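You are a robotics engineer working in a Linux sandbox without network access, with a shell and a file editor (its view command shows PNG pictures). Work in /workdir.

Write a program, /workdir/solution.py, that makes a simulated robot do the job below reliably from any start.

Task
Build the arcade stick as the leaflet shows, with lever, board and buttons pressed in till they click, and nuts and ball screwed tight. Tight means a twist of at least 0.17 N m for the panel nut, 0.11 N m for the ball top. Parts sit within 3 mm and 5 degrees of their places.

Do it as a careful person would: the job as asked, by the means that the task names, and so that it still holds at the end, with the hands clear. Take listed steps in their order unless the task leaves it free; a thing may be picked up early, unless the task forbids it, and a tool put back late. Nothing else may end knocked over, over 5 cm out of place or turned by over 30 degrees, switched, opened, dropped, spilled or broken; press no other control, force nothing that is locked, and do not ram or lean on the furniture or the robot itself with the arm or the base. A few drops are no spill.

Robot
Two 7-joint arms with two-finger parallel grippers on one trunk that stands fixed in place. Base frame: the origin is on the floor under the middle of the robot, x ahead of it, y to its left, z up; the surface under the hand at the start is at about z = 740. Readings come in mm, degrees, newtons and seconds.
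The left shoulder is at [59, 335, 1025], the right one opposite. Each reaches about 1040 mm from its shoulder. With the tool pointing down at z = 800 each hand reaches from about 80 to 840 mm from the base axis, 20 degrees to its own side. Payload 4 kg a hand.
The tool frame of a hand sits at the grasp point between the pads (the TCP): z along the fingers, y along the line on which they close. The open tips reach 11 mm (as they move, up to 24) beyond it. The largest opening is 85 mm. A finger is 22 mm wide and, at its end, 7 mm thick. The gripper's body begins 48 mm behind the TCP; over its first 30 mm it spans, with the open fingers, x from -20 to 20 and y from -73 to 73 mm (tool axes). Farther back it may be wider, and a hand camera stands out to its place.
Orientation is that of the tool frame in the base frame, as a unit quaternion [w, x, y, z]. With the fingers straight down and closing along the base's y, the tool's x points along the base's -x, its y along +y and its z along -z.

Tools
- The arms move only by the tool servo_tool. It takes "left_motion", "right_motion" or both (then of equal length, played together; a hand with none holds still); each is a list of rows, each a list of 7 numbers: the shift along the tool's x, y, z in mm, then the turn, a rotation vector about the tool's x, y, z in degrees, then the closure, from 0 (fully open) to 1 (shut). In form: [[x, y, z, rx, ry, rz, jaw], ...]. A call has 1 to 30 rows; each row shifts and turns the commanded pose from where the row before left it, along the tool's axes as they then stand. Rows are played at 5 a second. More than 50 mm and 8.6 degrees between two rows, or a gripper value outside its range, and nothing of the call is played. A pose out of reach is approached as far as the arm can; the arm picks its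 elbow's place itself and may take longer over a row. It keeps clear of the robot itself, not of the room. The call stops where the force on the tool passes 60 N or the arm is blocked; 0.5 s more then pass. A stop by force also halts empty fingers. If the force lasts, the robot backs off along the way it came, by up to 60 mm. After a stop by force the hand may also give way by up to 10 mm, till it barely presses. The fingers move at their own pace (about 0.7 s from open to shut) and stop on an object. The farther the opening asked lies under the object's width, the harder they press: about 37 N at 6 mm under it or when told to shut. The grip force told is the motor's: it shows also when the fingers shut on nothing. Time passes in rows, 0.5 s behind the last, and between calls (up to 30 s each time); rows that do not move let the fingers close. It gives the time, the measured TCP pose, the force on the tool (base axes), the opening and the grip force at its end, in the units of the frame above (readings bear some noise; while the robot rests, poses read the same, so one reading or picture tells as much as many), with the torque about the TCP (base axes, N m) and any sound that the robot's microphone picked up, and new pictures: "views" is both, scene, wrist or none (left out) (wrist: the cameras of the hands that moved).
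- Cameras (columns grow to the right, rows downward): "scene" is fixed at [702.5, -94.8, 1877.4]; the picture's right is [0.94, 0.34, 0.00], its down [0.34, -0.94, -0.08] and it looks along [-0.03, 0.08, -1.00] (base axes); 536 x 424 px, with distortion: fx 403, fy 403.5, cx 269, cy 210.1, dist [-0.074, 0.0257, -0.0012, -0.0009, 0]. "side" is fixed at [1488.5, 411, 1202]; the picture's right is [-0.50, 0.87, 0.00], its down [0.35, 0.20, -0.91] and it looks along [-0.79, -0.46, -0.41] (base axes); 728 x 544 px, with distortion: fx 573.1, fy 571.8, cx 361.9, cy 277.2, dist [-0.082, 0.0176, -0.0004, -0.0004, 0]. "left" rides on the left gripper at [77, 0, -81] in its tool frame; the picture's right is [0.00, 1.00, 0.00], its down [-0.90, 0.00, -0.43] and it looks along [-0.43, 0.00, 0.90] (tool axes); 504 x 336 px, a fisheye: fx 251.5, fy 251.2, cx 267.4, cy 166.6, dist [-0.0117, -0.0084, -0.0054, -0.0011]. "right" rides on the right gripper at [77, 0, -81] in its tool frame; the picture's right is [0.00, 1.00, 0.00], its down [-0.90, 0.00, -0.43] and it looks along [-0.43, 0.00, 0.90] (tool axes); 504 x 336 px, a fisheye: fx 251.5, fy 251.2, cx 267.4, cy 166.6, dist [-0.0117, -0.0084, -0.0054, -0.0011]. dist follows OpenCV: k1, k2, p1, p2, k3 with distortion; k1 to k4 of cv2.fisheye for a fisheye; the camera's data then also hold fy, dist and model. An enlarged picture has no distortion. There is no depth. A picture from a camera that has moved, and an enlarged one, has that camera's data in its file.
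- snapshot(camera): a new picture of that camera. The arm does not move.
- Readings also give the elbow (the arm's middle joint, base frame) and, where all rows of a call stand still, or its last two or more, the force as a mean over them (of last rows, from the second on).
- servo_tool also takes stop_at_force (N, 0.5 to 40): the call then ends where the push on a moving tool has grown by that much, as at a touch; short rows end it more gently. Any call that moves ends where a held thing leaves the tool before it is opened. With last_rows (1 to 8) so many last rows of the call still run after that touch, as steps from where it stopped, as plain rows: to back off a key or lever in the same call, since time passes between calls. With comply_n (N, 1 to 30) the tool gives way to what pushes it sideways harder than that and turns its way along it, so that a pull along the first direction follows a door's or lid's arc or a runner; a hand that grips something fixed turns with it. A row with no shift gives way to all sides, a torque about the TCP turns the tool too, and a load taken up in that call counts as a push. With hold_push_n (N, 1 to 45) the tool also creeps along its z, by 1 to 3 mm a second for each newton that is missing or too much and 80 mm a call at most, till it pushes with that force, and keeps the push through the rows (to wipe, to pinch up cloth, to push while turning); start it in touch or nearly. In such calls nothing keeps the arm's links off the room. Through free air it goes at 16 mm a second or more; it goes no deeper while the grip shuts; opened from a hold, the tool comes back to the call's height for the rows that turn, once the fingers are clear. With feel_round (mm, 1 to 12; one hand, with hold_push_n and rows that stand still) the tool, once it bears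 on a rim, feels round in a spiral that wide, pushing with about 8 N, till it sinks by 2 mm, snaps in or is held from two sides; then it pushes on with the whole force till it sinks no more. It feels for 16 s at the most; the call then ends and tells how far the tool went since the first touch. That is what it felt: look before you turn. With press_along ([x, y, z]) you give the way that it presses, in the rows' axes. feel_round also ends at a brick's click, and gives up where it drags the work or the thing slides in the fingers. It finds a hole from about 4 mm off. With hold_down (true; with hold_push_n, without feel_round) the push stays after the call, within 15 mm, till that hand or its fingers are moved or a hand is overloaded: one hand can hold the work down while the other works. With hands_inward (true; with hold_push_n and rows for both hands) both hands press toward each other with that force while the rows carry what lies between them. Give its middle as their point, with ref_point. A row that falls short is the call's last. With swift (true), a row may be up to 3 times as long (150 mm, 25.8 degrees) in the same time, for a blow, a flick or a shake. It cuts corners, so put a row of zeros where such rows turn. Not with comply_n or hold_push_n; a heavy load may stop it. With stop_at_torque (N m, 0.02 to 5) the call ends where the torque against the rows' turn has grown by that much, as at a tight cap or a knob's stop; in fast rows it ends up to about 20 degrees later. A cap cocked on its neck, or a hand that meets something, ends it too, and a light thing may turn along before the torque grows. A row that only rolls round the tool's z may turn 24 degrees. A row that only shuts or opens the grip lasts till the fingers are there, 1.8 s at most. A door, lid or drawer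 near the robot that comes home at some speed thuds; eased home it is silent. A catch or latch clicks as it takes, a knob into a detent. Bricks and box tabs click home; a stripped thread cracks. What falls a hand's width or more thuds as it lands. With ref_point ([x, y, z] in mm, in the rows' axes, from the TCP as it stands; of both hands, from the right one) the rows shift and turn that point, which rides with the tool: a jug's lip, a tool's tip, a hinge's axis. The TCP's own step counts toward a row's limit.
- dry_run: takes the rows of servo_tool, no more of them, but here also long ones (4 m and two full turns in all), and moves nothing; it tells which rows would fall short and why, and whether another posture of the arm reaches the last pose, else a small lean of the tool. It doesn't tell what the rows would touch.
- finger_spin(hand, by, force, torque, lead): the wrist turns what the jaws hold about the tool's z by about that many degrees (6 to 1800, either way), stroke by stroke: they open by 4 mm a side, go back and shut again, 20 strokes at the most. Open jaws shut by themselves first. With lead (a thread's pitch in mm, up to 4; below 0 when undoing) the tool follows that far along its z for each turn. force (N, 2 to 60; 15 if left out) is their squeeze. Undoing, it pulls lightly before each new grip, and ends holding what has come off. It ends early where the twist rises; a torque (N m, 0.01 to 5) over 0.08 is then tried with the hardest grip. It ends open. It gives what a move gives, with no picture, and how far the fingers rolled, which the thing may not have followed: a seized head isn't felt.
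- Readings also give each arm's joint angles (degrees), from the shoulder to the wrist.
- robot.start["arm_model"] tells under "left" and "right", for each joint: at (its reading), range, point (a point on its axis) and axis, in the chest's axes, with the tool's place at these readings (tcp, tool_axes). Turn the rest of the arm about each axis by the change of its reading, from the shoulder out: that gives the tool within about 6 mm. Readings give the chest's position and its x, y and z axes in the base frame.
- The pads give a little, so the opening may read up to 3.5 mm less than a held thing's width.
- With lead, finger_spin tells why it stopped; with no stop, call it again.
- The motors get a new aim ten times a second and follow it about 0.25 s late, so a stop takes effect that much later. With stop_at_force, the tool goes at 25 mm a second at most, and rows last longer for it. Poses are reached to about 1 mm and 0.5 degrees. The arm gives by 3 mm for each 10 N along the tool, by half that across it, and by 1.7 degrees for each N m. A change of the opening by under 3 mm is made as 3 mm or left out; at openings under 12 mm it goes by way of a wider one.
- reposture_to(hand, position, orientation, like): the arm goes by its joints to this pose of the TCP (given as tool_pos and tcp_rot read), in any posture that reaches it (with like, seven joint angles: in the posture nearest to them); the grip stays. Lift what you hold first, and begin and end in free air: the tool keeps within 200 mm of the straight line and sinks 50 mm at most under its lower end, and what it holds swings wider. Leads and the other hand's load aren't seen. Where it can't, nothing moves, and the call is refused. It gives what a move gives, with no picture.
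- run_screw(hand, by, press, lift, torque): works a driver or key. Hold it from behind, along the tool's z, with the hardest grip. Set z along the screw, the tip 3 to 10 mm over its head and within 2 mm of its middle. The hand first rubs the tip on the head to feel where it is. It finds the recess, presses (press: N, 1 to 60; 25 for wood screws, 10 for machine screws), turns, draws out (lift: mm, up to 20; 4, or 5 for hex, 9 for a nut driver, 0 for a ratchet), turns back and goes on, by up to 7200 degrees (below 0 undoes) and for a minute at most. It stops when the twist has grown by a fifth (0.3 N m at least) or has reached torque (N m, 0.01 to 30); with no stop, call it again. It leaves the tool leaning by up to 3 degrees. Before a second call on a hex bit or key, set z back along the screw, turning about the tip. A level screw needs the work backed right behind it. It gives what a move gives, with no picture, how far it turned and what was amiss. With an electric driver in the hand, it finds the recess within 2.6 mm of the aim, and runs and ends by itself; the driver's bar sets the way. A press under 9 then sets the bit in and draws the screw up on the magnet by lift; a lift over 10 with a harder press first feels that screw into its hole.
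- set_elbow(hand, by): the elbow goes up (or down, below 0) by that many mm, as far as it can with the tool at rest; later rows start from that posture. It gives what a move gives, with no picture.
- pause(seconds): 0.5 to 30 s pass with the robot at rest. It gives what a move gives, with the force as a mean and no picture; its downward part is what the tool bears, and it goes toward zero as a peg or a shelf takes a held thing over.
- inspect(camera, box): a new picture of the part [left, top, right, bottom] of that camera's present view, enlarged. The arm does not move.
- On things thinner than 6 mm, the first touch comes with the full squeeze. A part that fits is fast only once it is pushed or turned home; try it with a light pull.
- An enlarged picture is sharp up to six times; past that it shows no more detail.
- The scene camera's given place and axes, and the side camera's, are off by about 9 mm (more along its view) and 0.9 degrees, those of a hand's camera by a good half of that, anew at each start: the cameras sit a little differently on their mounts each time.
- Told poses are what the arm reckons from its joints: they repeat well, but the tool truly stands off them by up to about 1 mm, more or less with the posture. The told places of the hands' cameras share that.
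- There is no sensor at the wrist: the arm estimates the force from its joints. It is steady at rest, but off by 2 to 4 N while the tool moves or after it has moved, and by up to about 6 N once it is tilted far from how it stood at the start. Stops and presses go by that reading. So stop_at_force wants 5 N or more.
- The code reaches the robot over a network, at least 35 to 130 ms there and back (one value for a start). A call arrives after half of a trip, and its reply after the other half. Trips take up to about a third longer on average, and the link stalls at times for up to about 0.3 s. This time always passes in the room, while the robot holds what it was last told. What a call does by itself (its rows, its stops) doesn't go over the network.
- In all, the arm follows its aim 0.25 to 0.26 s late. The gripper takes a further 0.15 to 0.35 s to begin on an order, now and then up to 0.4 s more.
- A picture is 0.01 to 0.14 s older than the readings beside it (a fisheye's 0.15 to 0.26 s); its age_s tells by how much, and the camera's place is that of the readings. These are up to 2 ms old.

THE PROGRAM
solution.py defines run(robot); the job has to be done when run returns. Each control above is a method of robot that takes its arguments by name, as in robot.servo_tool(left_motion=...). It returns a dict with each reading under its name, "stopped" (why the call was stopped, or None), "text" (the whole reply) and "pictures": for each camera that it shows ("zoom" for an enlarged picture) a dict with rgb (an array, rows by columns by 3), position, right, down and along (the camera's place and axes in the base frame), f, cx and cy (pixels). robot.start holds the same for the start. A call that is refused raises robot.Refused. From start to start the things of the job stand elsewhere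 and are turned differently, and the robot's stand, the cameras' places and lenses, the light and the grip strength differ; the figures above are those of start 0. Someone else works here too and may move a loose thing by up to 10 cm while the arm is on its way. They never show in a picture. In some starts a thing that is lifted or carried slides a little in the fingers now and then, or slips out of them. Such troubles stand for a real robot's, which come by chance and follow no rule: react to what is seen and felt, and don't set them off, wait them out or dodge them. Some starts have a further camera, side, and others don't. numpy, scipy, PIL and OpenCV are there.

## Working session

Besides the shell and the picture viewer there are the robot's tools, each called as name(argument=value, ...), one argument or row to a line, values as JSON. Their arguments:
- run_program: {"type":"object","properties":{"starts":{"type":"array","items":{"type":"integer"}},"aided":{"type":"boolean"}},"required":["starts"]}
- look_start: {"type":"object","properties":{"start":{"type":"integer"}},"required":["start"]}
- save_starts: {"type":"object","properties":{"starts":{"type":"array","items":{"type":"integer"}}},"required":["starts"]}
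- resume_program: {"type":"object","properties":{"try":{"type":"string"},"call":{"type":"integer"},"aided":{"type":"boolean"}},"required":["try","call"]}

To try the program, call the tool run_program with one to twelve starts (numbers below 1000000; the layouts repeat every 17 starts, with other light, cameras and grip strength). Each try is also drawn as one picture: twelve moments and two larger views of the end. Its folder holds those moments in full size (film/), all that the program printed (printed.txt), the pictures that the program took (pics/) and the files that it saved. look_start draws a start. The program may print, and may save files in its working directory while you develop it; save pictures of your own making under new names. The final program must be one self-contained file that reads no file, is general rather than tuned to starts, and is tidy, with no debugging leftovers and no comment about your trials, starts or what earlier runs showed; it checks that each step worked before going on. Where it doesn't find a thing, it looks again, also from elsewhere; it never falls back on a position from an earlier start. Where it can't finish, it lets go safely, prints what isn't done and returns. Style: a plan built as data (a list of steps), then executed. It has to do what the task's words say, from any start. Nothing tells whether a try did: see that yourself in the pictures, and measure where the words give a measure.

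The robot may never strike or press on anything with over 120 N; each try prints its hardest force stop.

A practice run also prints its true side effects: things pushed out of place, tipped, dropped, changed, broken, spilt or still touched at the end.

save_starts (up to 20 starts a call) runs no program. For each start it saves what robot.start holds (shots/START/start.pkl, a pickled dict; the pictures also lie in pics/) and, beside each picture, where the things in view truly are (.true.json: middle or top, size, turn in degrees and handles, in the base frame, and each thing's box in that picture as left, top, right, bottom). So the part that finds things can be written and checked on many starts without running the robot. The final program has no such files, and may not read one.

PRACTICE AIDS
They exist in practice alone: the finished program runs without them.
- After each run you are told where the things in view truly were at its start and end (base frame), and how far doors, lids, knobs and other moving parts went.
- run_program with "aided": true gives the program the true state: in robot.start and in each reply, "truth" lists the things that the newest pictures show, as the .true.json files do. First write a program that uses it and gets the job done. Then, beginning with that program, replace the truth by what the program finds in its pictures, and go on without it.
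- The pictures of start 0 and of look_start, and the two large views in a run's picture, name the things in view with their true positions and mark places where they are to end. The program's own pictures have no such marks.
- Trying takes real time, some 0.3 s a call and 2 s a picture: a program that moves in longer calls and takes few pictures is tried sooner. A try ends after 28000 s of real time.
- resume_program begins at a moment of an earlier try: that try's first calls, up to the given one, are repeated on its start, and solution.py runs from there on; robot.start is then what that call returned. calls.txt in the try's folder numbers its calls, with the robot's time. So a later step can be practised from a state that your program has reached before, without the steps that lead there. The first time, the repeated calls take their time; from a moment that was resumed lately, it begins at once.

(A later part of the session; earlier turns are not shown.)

run_program(
  starts=[144,145,146,147,148,149],
)

```text
start 144: the program ran to its end; ended at 2144 s after 943 calls; force stops 0; side effects: none; picture: runs/071_start144/film.png
truly, at the start (base frame, mm): arcade stick case middle [726.0, 160.0, 773.0], turned 91.0 degrees; top panel middle [978.0, 135.0, 754.0], turned -171.0 degrees; shaft sleeve middle [358.0, 134.0, 760.0], turned 73.0 degrees; dust cover middle [279.0, -16.0, 746.0], turned -85.0 degrees; lever unit middle [952.0, -100.0, 766.0], turned 109.0 degrees; encoder board middle [774.0, -42.0, 746.0], turned 169.0 degrees; arcade button middle [512.0, 94.0, 757.0], turned -175.0 degrees; arcade button middle [338.0, -50.0, 757.0], turned 122.0 degrees; arcade button middle [472.0, -7.0, 757.0], turned -178.0 degrees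; arcade button middle [249.0, 45.0, 757.0], turned 177.0 degrees; arcade button middle [403.0, 182.0, 757.0], turned 95.0 degrees; arcade button middle [503.0, 218.0, 757.0], turned 119.0 degrees; arcade button middle [358.0, 46.0, 757.0], turned 82.0 degrees; arcade button middle [339.0, -125.0, 757.0], turned -25.0 degrees; small button middle [283.0, 226.0, 753.0], turned -169.0 degrees; small button middle [689.0, -25.0, 753.0], turned 0.0 degrees
truly, at the end (base frame, mm): arcade stick case middle [647.0, 250.0, 773.0], turned 89.0 degrees; top panel middle [646.0, 251.0, 792.0], turned 89.0 degrees; shaft sleeve middle [669.0, 168.0, 804.0], turned 128.0 degrees; dust cover middle [670.0, 168.0, 800.0], turned 5.0 degrees; lever unit middle [669.0, 168.0, 792.0], turned -92.0 degrees; encoder board middle [603.0, 181.0, 760.0], turned -91.0 degrees; arcade button middle [703.0, 230.0, 785.0], turned -119.0 degrees; arcade button middle [663.0, 231.0, 785.0], turned -179.0 degrees; arcade button middle [690.0, 269.0, 785.0], turned 149.0 degrees; arcade button middle [651.0, 270.0, 785.0], turned -155.0 degrees; arcade button middle [651.0, 309.0, 785.0], turned 151.0 degrees; arcade button middle [691.0, 308.0, 785.0], turned 59.0 degrees; arcade button middle [699.0, 347.0, 785.0], turned 141.0 degrees; arcade button middle [659.0, 348.0, 785.0], turned -26.0 degrees; small button middle [591.0, 310.0, 785.0], turned -89.0 degrees; small button middle [591.0, 271.0, 785.0], turned 59.0 degrees
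All steps are done.

start 145: the program ran to its end; ended at 2357 s after 1047 calls; force stops 0; side effects: none; picture: runs/071_start145/film.png
truly, at the start (base frame, mm): arcade stick case middle [638.0, 102.0, 773.0], turned 179.0 degrees; top panel middle [961.0, 135.0, 754.0], turned 163.0 degrees; shaft sleeve middle [710.0, 249.0, 760.0], turned 72.0 degrees; dust cover middle [311.0, 53.0, 746.0], turned -44.0 degrees; lever unit middle [1002.0, -206.0, 766.0], turned -41.0 degrees; encoder board middle [894.0, -123.0, 746.0], turned 158.0 degrees; arcade button middle [462.0, 183.0, 757.0], turned 160.0 degrees; arcade button middle [346.0, 324.0, 757.0], turned -61.0 degrees; arcade button middle [236.0, -17.0, 757.0], turned 177.0 degrees; arcade button middle [406.0, -58.0, 757.0], turned -7.0 degrees; arcade button middle [292.0, 177.0, 757.0], turned 14.0 degrees; arcade button middle [766.0, -29.0, 757.0], turned 175.0 degrees; arcade button middle [302.0, -15.0, 757.0], turned -151.0 degrees; arcade button middle [363.0, -210.0, 757.0], turned -37.0 degrees; small button middle [663.0, -43.0, 753.0], turned -35.0 degrees; small button middle [368.0, 226.0, 753.0], turned -167.0 degrees
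truly, at the end (base frame, mm): arcade stick case middle [582.0, 154.0, 773.0], turned 163.0 degrees; top panel middle [582.0, 154.0, 792.0], turned 163.0 degrees; shaft sleeve middle [668.0, 152.0, 805.0], turned 84.0 degrees; dust cover middle [668.0, 152.0, 800.0], turned 28.0 degrees; lever unit middle [668.0, 152.0, 792.0], turned 162.0 degrees; encoder board middle [636.0, 93.0, 760.0], turned -17.0 degrees; arcade button middle [606.0, 164.0, 785.0], turned 172.0 degrees; arcade button middle [618.0, 202.0, 785.0], turned -78.0 degrees; arcade button middle [565.0, 163.0, 785.0], turned -139.0 degrees; arcade button middle [577.0, 201.0, 785.0], turned 125.0 degrees; arcade button middle [540.0, 213.0, 785.0], turned 58.0 degrees; arcade button middle [528.0, 175.0, 785.0], turned -141.0 degrees; arcade button middle [505.0, 231.0, 785.0], turned -108.0 degrees; arcade button middle [493.0, 193.0, 785.0], turned 4.0 degrees; small button middle [547.0, 106.0, 785.0], turned -138.0 degrees; small button middle [510.0, 117.0, 785.0], turned 57.0 degrees
All steps are done.

start 146: the program ran to its end; ended at 2590 s after 1089 calls; force stops 0; side effects: none; picture: runs/071_start146/film.png
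truly, at the start (base frame, mm): arcade stick case middle [679.0, 5.0, 773.0], turned -176.0 degrees; top panel middle [973.0, 8.0, 754.0], turned -173.0 degrees; shaft sleeve middle [477.0, 27.0, 760.0], turned 1.0 degrees; dust cover middle [358.0, -320.0, 746.0], turned 152.0 degrees; lever unit middle [863.0, -154.0, 766.0], turned 27.0 degrees; encoder board middle [1013.0, -212.0, 746.0], turned 164.0 degrees; arcade button middle [329.0, 163.0, 757.0], turned -174.0 degrees; arcade button middle [391.0, -240.0, 757.0], turned 111.0 degrees; arcade button middle [323.0, -76.0, 757.0], turned 134.0 degrees; arcade button middle [461.0, 157.0, 757.0], turned -96.0 degrees; arcade button middle [265.0, 34.0, 757.0], turned -37.0 degrees; arcade button middle [250.0, -48.0, 757.0], turned 151.0 degrees; arcade button middle [329.0, -149.0, 757.0], turned 179.0 degrees; arcade button middle [560.0, -156.0, 757.0], turned -53.0 degrees; small button middle [770.0, -153.0, 753.0], turned 104.0 degrees; small button middle [396.0, 57.0, 753.0], turned -28.0 degrees
truly, at the end (base frame, mm): arcade stick case middle [517.0, 0.0, 773.0], turned -168.0 degrees; top panel middle [517.0, 0.0, 792.0], turned -168.0 degrees; shaft sleeve middle [592.0, 40.0, 805.0], turned -43.0 degrees; dust cover middle [593.0, 41.0, 800.0], turned -133.0 degrees; lever unit middle [593.0, 41.0, 792.0], turned -78.0 degrees; encoder board middle [595.0, -27.0, 760.0], turned -168.0 degrees; arcade button middle [525.0, 60.0, 785.0], turned 168.0 degrees; arcade button middle [533.0, 21.0, 785.0], turned -175.0 degrees; arcade button middle [498.0, 0.0, 785.0], turned -123.0 degrees; arcade button middle [490.0, 39.0, 785.0], turned -141.0 degrees; arcade button middle [452.0, 31.0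, 785.0], turned -53.0 degrees; arcade button middle [460.0, -8.0, 785.0], turned 166.0 degrees; arcade button middle [420.0, -9.0, 785.0], turned -172.0 degrees; arcade button middle [412.0, 30.0, 785.0], turned -6.0 degrees; small button middle [472.0, -66.0, 785.0], turned 52.0 degrees; small button middle [511.0, -58.0, 785.0], turned 131.0 degrees
fit the ball: the lever has come out of its clips
All steps are done.

start 147: the program ran to its end; ended at 2143 s after 925 calls; force stops 0; side effects: none; picture: runs/071_start147/film.png
truly, at the start (base frame, mm): arcade stick case middle [708.0, 97.0, 773.0], turned -77.0 degrees; top panel middle [1013.0, 148.0, 754.0], turned -152.0 degrees; shaft sleeve middle [439.0, -188.0, 760.0], turned -68.0 degrees; dust cover middle [387.0, 206.0, 746.0], turned -82.0 degrees; lever unit middle [1028.0, -59.0, 766.0], turned -163.0 degrees; encoder board middle [890.0, -39.0, 746.0], turned 87.0 degrees; arcade button middle [367.0, -156.0, 757.0], turned 178.0 degrees; arcade button middle [417.0, 64.0, 757.0], turned -13.0 degrees; arcade button middle [397.0, -39.0, 757.0], turned 117.0 degrees; arcade button middle [656.0, 348.0, 757.0], turned 162.0 degrees; arcade button middle [476.0, 255.0, 757.0], turned 5.0 degrees; arcade button middle [491.0, 180.0, 757.0], turned 150.0 degrees; arcade button middle [304.0, -47.0, 757.0], turned -93.0 degrees; arcade button middle [409.0, 267.0, 757.0], turned 10.0 degrees; small button middle [543.0, -51.0, 753.0], turned -46.0 degrees; small button middle [542.0, 30.0, 753.0], turned -61.0 degrees
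truly, at the end (base frame, mm): arcade stick case middle [643.0, 262.0, 773.0], turned -92.0 degrees; top panel middle [643.0, 263.0, 792.0], turned -92.0 degrees; shaft sleeve middle [622.0, 345.0, 805.0], turned -7.0 degrees; dust cover middle [622.0, 345.0, 800.0], turned -84.0 degrees; lever unit middle [622.0, 345.0, 792.0], turned -91.0 degrees; encoder board middle [688.0, 331.0, 760.0], turned 88.0 degrees; arcade button middle [627.0, 283.0, 785.0], turned -124.0 degrees; arcade button middle [587.0, 284.0, 785.0], turned 46.0 degrees; arcade button middle [639.0, 244.0, 785.0], turned -152.0 degrees; arcade button middle [599.0, 245.0, 785.0], turned -111.0 degrees; arcade button middle [598.0, 206.0, 785.0], turned -31.0 degrees; arcade button middle [638.0, 205.0, 785.0], turned 116.0 degrees; arcade button middle [629.0, 166.0, 785.0], turned -95.0 degrees; arcade button middle [589.0, 167.0, 785.0], turned -21.0 degrees; small button middle [698.0, 203.0, 785.0], turned -118.0 degrees; small button middle [699.0, 242.0, 785.0], turned -121.0 degrees
All steps are done.

start 148: the program ran to its end; ended at 2283 s after 1008 calls; force stops 0; side effects: none; picture: runs/071_start148/film.png
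truly, at the start (base frame, mm): arcade stick case middle [680.0, -85.0, 773.0], turned -173.0 degrees; top panel middle [992.0, -83.0, 754.0], turned 179.0 degrees; shaft sleeve middle [401.0, 27.0, 760.0], turned 118.0 degrees; dust cover middle [454.0, 1.0, 746.0], turned 67.0 degrees; lever unit middle [1002.0, -364.0, 766.0], turned 142.0 degrees; encoder board middle [777.0, -255.0, 746.0], turned -118.0 degrees; arcade button middle [254.0, -59.0, 757.0], turned -26.0 degrees; arcade button middle [346.0, -37.0, 757.0], turned -89.0 degrees; arcade button middle [421.0, -281.0, 757.0], turned -55.0 degrees; arcade button middle [255.0, -146.0, 757.0], turned -30.0 degrees; arcade button middle [369.0, 88.0, 757.0], turned 95.0 degrees; arcade button middle [657.0, 61.0, 757.0], turned -42.0 degrees; arcade button middle [521.0, 50.0, 757.0], turned -169.0 degrees; arcade button middle [476.0, -162.0, 757.0], turned 129.0 degrees; small button middle [455.0, 99.0, 753.0], turned -26.0 degrees; small button middle [579.0, 59.0, 753.0], turned 72.0 degrees
truly, at the end (base frame, mm): arcade stick case middle [606.0, -166.0, 773.0], turned 142.0 degrees; top panel middle [607.0, -166.0, 792.0], turned 142.0 degrees; shaft sleeve middle [686.0, -197.0, 805.0], turned 111.0 degrees; dust cover middle [686.0, -197.0, 800.0], turned 58.0 degrees; lever unit middle [686.0, -197.0, 792.0], turned -128.0 degrees; encoder board middle [636.0, -242.0, 760.0], turned -38.0 degrees; arcade button middle [633.0, -165.0, 785.0], turned -38.0 degrees; arcade button middle [658.0, -134.0, 785.0], turned -64.0 degrees; arcade button middle [619.0, -120.0, 785.0], turned 27.0 degrees; arcade button middle [594.0, -151.0, 785.0], turned 23.0 degrees; arcade button middle [563.0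, -127.0, 785.0], turned 145.0 degrees; arcade button middle [588.0, -96.0, 785.0], turned -83.0 degrees; arcade button middle [562.0, -66.0, 785.0], turned 150.0 degrees; arcade button middle [537.0, -98.0, 785.0], turned 122.0 degrees; small button middle [557.0, -199.0, 785.0], turned 112.0 degrees; small button middle [526.0, -175.0, 785.0], turned 121.0 degrees
fit the nut: the nut has slipped out of the fingers
All steps are done.

start 149: the program ran to its end; ended at 1703 s after 969 calls; force stops 0; side effects: none; picture: runs/071_start149/film.png
truly, at the start (base frame, mm): arcade stick case middle [681.0, 6.0, 773.0], turned 176.0 degrees; top panel middle [989.0, 51.0, 754.0], turned -173.0 degrees; shaft sleeve middle [487.0, -156.0, 760.0], turned -82.0 degrees; dust cover middle [368.0, 241.0, 746.0], turned 71.0 degrees; lever unit middle [967.0, -178.0, 766.0], turned 62.0 degrees; encoder board middle [818.0, -142.0, 746.0], turned 2.0 degrees; arcade button middle [575.0, -132.0, 757.0], turned -6.0 degrees; arcade button middle [373.0, 66.0, 757.0], turned -77.0 degrees; arcade button middle [423.0, -86.0, 757.0], turned -159.0 degrees; arcade button middle [489.0, -12.0, 757.0], turned -121.0 degrees; arcade button middle [437.0, 53.0, 757.0], turned 98.0 degrees; arcade button middle [403.0, -8.0, 757.0], turned 69.0 degrees; arcade button middle [572.0, 155.0, 757.0], turned -51.0 degrees; arcade button middle [262.0, -79.0, 757.0], turned -81.0 degrees; small button middle [731.0, -144.0, 753.0], turned -46.0 degrees; small button middle [316.0, -145.0, 753.0], turned -102.0 degrees
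truly, at the end (base frame, mm): arcade stick case middle [607.0, 142.0, 773.0], turned -141.0 degrees; top panel middle [989.0, 51.0, 754.0], turned -173.0 degrees; shaft sleeve middle [487.0, -156.0, 760.0], turned -82.0 degrees; dust cover middle [368.0, 241.0, 746.0], turned 71.0 degrees; lever unit middle [656.0, 212.0, 792.0], turned 39.0 degrees; encoder board middle [682.0, 154.0, 754.0], turned 41.0 degrees; arcade button middle [575.0, -132.0, 757.0], turned -6.0 degrees; arcade button middle [373.0, 66.0, 757.0], turned -77.0 degrees; arcade button middle [423.0, -86.0, 757.0], turned -159.0 degrees; arcade button middle [489.0, -12.0, 757.0], turned -121.0 degrees; arcade button middle [437.0, 53.0, 757.0], turned 98.0 degrees; arcade button middle [403.0, -8.0, 757.0], turned 69.0 degrees; arcade button middle [296.0, 136.0, 757.0], turned 39.0 degrees; arcade button middle [262.0, -79.0, 757.0], turned -81.0 degrees; small button middle [731.0, -144.0, 753.0], turned -46.0 degrees; small button middle [316.0, -145.0, 753.0], turned -102.0 degrees
fit the board: the board has slipped out of the fingers
fit the board: the board has shifted in the fingers
fit the board: the board has missed its place
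fit the board: the board is not where it was
fit the board: the board is nowhere to be seen
fit the board: the board is nowhere to be seen
fit the board: the board is nowhere to be seen
fit the board: the board is nowhere to be seen
fit the board: the board is nowhere to be seen
fit the board: the board is nowhere to be seen
fit the board: the board is nowhere to be seen
fit the board: the board is nowhere to be seen
Stopped at 'fit the board': it went wrong 12 times.
Not done: fit the board, fit the panel, fit the nut (2 of them), fit the red button (2 of them), fit the yellow button (2 of them), fit the green button (2 of them), fit the blue button (2 of them), fit the small button (2 of them), fit the sleeve, fit the dust cover, fit the ball, put the leaflet back
```

```bash
cd /workdir && cmp solution.py tmp/solution_final_b.py && echo same && ls runs | tail -14 && ls runs/071_start149 && cat tmp/meas.py && cat runs/071_start149/printed.txt
```

```text
same
069_start121
069_start126
070_start138
070_start139
070_start140
070_start141
070_start142
070_start143
071_start144
071_start145
071_start146
071_start147
071_start148
071_start149
calls.txt
film
film.png
pics
printed.txt
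solution.py
import numpy as np,sys
H=[(-20,-57),(-20,-17),(19,-44),(19,-4),(58,-44),(58,-4),(97,-51),(97,-11)]
W=[[(0,0)]]+[[(-82,-24)]]*3+[[(-70,42)]]+[H]*8+[[(19,56),(58,56)]]*2
for l in sys.stdin:
    v=[float(x) for x in l.split()];a=np.radians(v[3]);R=np.array([[np.cos(a),-np.sin(a)],[np.sin(a),np.cos(a)]])
    P=(np.reshape(v[4:],(-1,2))-v[1:3])@R
    print(int(v[0]),len(P),'worst mm',round(max(np.linalg.norm(np.array(w)-p,axis=1).min() for w,p in zip(W,P)),1))
fit the board: the board has slipped out of the fingers
fit the board: the board has shifted in the fingers
fit the board: the board has missed its place
fit the board: the board is not where it was
fit the board: the board is nowhere to be seen
fit the board: the board is nowhere to be seen
fit the board: the board is nowhere to be seen
fit the board: the board is nowhere to be seen
fit the board: the board is nowhere to be seen
fit the board: the board is nowhere to be seen
fit the board: the board is nowhere to be seen
fit the board: the board is nowhere to be seen
Stopped at 'fit the board': it went wrong 12 times.
Not done: fit the board, fit the panel, fit the nut (2 of them), fit the red button (2 of them), fit the yellow button (2 of them), fit the green button (2 of them), fit the blue button (2 of them), fit the small button (2 of them), fit the sleeve, fit the dust cover, fit the ball, put the leaflet back
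```

View /workdir/runs/071_start149/film.png

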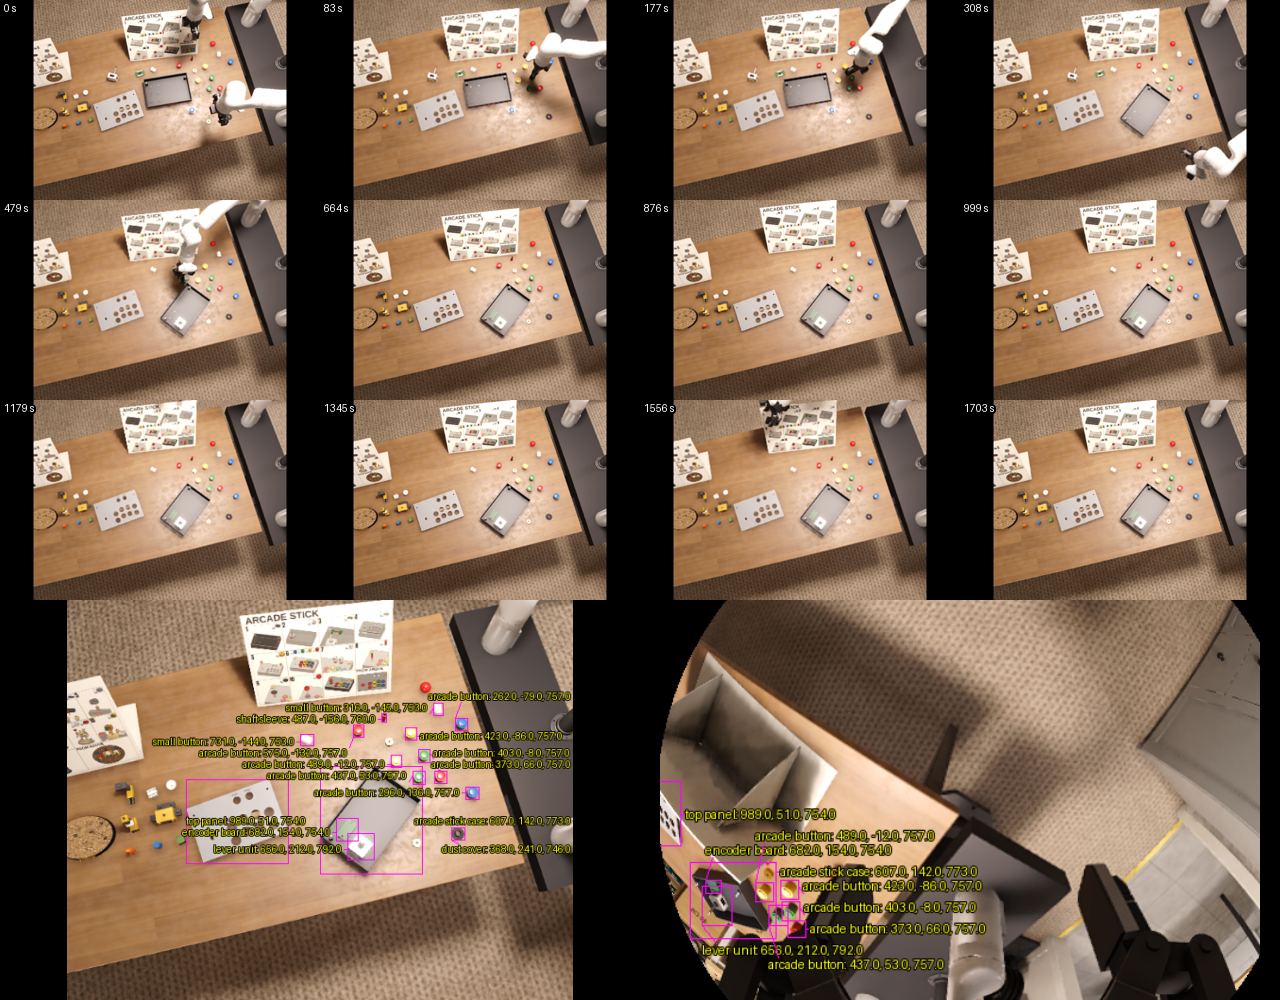

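```bash
cd /workdir; wc -l runs/071_start149/calls.txt; ls runs/071_start149/pics | grep png | wc -l; ls src; wc -l src/*
```

```text
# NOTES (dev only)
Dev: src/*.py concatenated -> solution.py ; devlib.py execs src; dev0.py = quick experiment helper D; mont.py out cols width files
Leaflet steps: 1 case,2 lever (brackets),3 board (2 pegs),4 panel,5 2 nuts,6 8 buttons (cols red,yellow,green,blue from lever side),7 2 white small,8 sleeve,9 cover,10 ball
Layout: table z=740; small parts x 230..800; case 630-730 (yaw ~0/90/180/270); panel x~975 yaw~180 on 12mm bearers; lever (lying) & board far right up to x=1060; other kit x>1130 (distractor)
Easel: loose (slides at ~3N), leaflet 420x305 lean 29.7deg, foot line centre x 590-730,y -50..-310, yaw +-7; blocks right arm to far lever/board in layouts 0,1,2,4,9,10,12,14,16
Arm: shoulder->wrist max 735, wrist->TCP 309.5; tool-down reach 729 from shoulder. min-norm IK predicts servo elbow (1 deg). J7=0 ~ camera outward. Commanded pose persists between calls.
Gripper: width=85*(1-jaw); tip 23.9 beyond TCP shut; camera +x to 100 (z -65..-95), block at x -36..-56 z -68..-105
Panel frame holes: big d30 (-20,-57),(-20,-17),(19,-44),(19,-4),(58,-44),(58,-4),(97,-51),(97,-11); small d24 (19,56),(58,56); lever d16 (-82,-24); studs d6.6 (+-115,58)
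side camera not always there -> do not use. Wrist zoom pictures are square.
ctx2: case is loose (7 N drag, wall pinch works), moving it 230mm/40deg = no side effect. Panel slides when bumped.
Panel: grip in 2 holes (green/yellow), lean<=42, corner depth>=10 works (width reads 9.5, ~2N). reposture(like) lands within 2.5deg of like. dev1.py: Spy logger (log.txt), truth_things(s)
ctx3: src/h_bench.py (calibration, locate, check_load), src/i_carry.py (holds, stage, slide). ./lg RUN PATTERN = compact log. dev1: trace(), check(b,name), resume(robot,pkl,cls), fake_bench(s,cls), plot(b)
Arm follows COMMANDED pose within ~0.4 mm (stiction noise), corrections from measured pose overshoot -> track commanded pose.
ctx4: sounds -> reply['heard'] ('snap'). feel_round works on lever (stop text 'it sank and bears again'); lever clicked 20-35 N; grip slides at ~40 N; hold_push_n=1 x10 rows releases push.
ctx4: src/j_build.py (Builder: set_out, fetch, insert, click, lay, screw). RIM=50. nut: pitch 1, engages 5.7 above seat, 6.0 turns, finger_spin ends after 60 s. buttons click 20..45 N. tmp/ed.py: sub()/cut() edit helpers. checkpoints runs/023 s5..s14.pkl (s14 = call 711). real time ~1.35x robot time.
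ctx5: 'pop' = lever unclipped; happens when ball is captured by thread while gripped (capture gated on cover in place). ball contact at +2.4 over 104.8, 3.95 turns; nut/ball dont strip up to finger slip 0.9Nm
ctx5: pops come from grip impact on ball (p~0.1/grip), mostly self re-snap; clip gives at ~6.5N side load. arm stiffness really ~1.3 N/mm; plain push blocked at 49N. torque reading +-0.25 noisy, finger_spin's is good. nut: fingers slip ~0.3Nm -> ask 0.45. cached moment: 027 call 768 (runs/027_start3/s16.pkl)
ctx6: roll_sense=-1 (runs 034/036 hit J7 limit: invalid). Light own strokes on ball (ask 33.9 -> 1-3 N grip) turn it safely. Press on popped ball goes down but does NOT latch.
ctx6: ball recipe (run 040): release +5, 7 light strokes (open 39.5 / ask 34.0, 320deg), then finger_spin(by=60,force=3,torque=.25) from light grip: 0 pops in 8. No repair for non-healed pop.
ctx7: build.py dev|final exists; free_places + measure_table done; dry 17/17
ctx8: popped lever sits on a 1.3mm spring (gives at click force), lifting 5 mm + two-finger press on ball does not latch (run 046, resume 045_start45 call 893)
ctx8: REPAIR works: undo ball (5 strokes of -320, ask 30), put it down, press shaft tip with shut fingers -> snap (run 047). ask 34.0 is barely touching (ball ~34.2); 5.3 N/mm. replay of 893 calls = 29 min
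969 runs/071_start149/calls.txt
331
a_geom.py
b_kin.py
c_shot.py
d_solid.py
e_parts.py
f_hand.py
g_sight.py
h_bench.py
i_carry.py
j_build.py
k_plan.py
    99 src/a_geom.py
    83 src/b_kin.py
   134 src/c_shot.py
   239 src/d_solid.py
   165 src/e_parts.py
   337 src/f_hand.py
   189 src/g_sight.py
   291 src/h_bench.py
   287 src/i_carry.py
   415 src/j_build.py
    47 src/k_plan.py
  2286 total
```

```bash
cd /workdir && cut -c1-170 runs/071_start149/calls.txt | sed -n 1,260p
```

```text
1 1.4 s servo_tool
2 2.4 s servo_tool
3 7.2 s reposture_to
4 12.0 s reposture_to
5 16.4 s reposture_to
6 21.0 s reposture_to
7 21.1 s snapshot
8 21.3 s inspect
9 21.5 s inspect
10 21.6 s inspect
11 21.8 s inspect
12 21.9 s inspect
13 22.1 s inspect
14 22.3 s inspect
15 22.4 s inspect
16 22.6 s inspect
17 45.2 s reposture_to
18 48.2 s reposture_to
19 49.1 s servo_tool
20 55.9 s reposture_to
21 56.8 s servo_tool
22 56.9 s snapshot
23 63.8 s reposture_to
24 64.7 s servo_tool
25 64.8 s snapshot
26 71.7 s reposture_to
27 72.6 s servo_tool
28 72.7 s snapshot
29 75.1 s servo_tool
30 76.1 s servo_tool
31 76.2 s inspect
32 83.1 s reposture_to
33 84.0 s servo_tool
34 84.1 s inspect
35 91.0 s reposture_to
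36 91.9 s servo_tool
37 92.0 s inspect
38 93.7 s servo_tool
39 94.5 s servo_tool
40 94.7 s inspect
41 101.6 s reposture_to
42 102.4 s servo_tool
43 102.6 s inspect
44 109.5 s reposture_to
45 110.3 s servo_tool
46 110.5 s inspect
47 112.2 s servo_tool
48 121.7 s reposture_to
49 125.6 s reposture_to
50 128.8 s reposture_to
51 131.8 s reposture_to
52 133.5 s reposture_to
53 134.3 s servo_tool
54 141.1 s reposture_to
55 142.0 s servo_tool
56 142.1 s snapshot
57 149.0 s reposture_to
58 149.8 s servo_tool
59 150.0 s snapshot
60 156.9 s reposture_to
61 157.7 s servo_tool
62 157.8 s snapshot
63 160.3 s servo_tool
64 161.2 s servo_tool
65 161.3 s inspect
66 168.3 s reposture_to
67 169.1 s servo_tool
68 169.3 s inspect
69 176.1 s reposture_to
70 177.1 s servo_tool
71 177.2 s inspect
72 178.9 s servo_tool
73 179.8 s servo_tool
74 179.9 s inspect
75 186.8 s reposture_to
76 187.6 s servo_tool
77 187.8 s inspect
78 194.6 s reposture_to
79 195.5 s servo_tool
80 195.6 s inspect
81 197.3 s servo_tool
82 226.1 s reposture_to
83 230.0 s reposture_to
84 233.9 s reposture_to
85 236.4 s reposture_to
86 239.0 s reposture_to
87 239.9 s servo_tool
88 240.7 s servo_tool
89 240.9 s inspect
90 242.7 s servo_tool
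91 243.9 s servo_tool
92 246.0 s servo_tool
93 247.9 s servo_tool
94 249.8 s servo_tool
95 256.2 s reposture_to
96 257.1 s servo_tool
97 257.2 s inspect
98 258.5 s servo_tool
99 260.8 s servo_tool
100 262.0 s servo_tool
101 263.5 s servo_tool
102 264.7 s servo_tool
103 267.2 s reposture_to
104 269.5 s reposture_to
105 271.0 s servo_tool
106 271.8 s servo_tool
107 272.0 s snapshot
108 275.9 s servo_tool
109 276.9 s servo_tool
110 279.6 s servo_tool
111 281.2 s servo_tool
112 287.9 s servo_tool
113 293.9 s servo_tool
114 295.6 s servo_tool
115 297.6 s servo_tool
116 299.1 s servo_tool
117 299.9 s servo_tool
118 300.1 s snapshot
119 308.1 s reposture_to
120 310.9 s reposture_to
121 313.8 s reposture_to
122 316.4 s reposture_to
123 317.7 s reposture_to
124 318.6 s servo_tool
125 319.5 s servo_tool
126 319.6 s inspect
127 321.4 s servo_tool
128 322.5 s servo_tool
129 324.7 s servo_tool
130 326.8 s servo_tool
131 328.6 s servo_tool
132 331.7 s reposture_to
133 334.6 s reposture_to
134 336.8 s reposture_to
135 337.6 s servo_tool
136 337.8 s inspect
137 339.1 s servo_tool
138 341.3 s servo_tool
139 342.5 s servo_tool
140 344.0 s servo_tool
141 345.2 s servo_tool
142 348.1 s reposture_to
143 350.2 s reposture_to
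144 353.0 s reposture_to
145 355.8 s reposture_to
146 358.0 s reposture_to
147 361.0 s reposture_to
148 364.0 s reposture_to
149 364.9 s servo_tool
150 365.7 s servo_tool
151 365.9 s inspect
152 367.7 s servo_tool
153 368.8 s servo_tool
154 371.1 s servo_tool
155 373.0 s servo_tool
156 374.8 s servo_tool
157 379.4 s reposture_to
158 383.9 s reposture_to
159 385.1 s reposture_to
160 386.0 s servo_tool
161 386.2 s inspect
162 387.5 s servo_tool
163 389.8 s servo_tool
164 391.0 s servo_tool
165 392.5 s servo_tool
166 393.7 s servo_tool
167 395.9 s reposture_to
168 398.1 s reposture_to
169 399.4 s reposture_to
170 400.6 s servo_tool
171 401.5 s servo_tool
172 401.6 s inspect
173 403.4 s servo_tool
174 404.7 s servo_tool
175 406.7 s servo_tool
176 408.6 s servo_tool
177 410.5 s servo_tool
178 412.7 s reposture_to
179 414.9 s reposture_to
180 415.8 s servo_tool
181 416.6 s servo_tool
182 416.8 s snapshot
183 419.9 s servo_tool
184 420.1 s inspect
185 421.1 s servo_tool
186 421.3 s inspect
187 422.9 s servo_tool
188 424.1 s servo_tool
189 425.8 s servo_tool
190 426.6 s servo_tool
191 427.9 s servo_tool
192 428.9 s servo_tool
193 430.4 s servo_tool
194 431.7 s servo_tool
195 433.5 s servo_tool
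196 435.3 s servo_tool
197 437.2 s servo_tool
198 439.0 s servo_tool
199 440.9 s servo_tool
200 442.8 s servo_tool
201 444.6 s servo_tool
202 446.4 s servo_tool
203 451.6 s reposture_to
204 455.7 s reposture_to
205 458.2 s reposture_to
206 461.3 s reposture_to
207 463.7 s reposture_to
208 464.9 s servo_tool
209 465.8 s servo_tool
210 466.0 s inspect
211 467.4 s servo_tool
212 468.5 s servo_tool
213 470.8 s servo_tool
214 472.8 s servo_tool
215 474.6 s servo_tool
216 478.7 s reposture_to
217 480.5 s reposture_to
218 481.9 s servo_tool
219 483.6 s servo_tool
220 486.3 s reposture_to
221 489.2 s reposture_to
222 490.4 s reposture_to
223 490.6 s snapshot
224 490.9 s inspect
225 491.0 s inspect
226 491.2 s inspect
227 491.4 s inspect
228 491.5 s inspect
229 491.6 s inspect
230 491.8 s inspect
231 492.0 s inspect
232 492.1 s inspect
233 506.6 s reposture_to
234 509.7 s reposture_to
235 511.1 s servo_tool
236 511.9 s servo_tool
237 512.1 s inspect
238 515.6 s servo_tool
239 516.8 s servo_tool
240 518.9 s servo_tool
241 520.8 s servo_tool
242 522.6 s servo_tool
243 528.9 s reposture_to
244 529.7 s servo_tool
245 530.5 s servo_tool
246 530.7 s snapshot
247 534.9 s servo_tool
248 535.0 s inspect
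249 536.1 s servo_tool
250 536.3 s inspect
251 538.4 s servo_tool
252 539.3 s servo_tool
253 539.4 s inspect
254 545.8 s reposture_to
255 552.5 s servo_tool
256 555.4 s servo_tool
257 556.7 s servo_tool
258 558.1 s servo_tool
259 559.4 s servo_tool
260 562.6 s reposture_to
```

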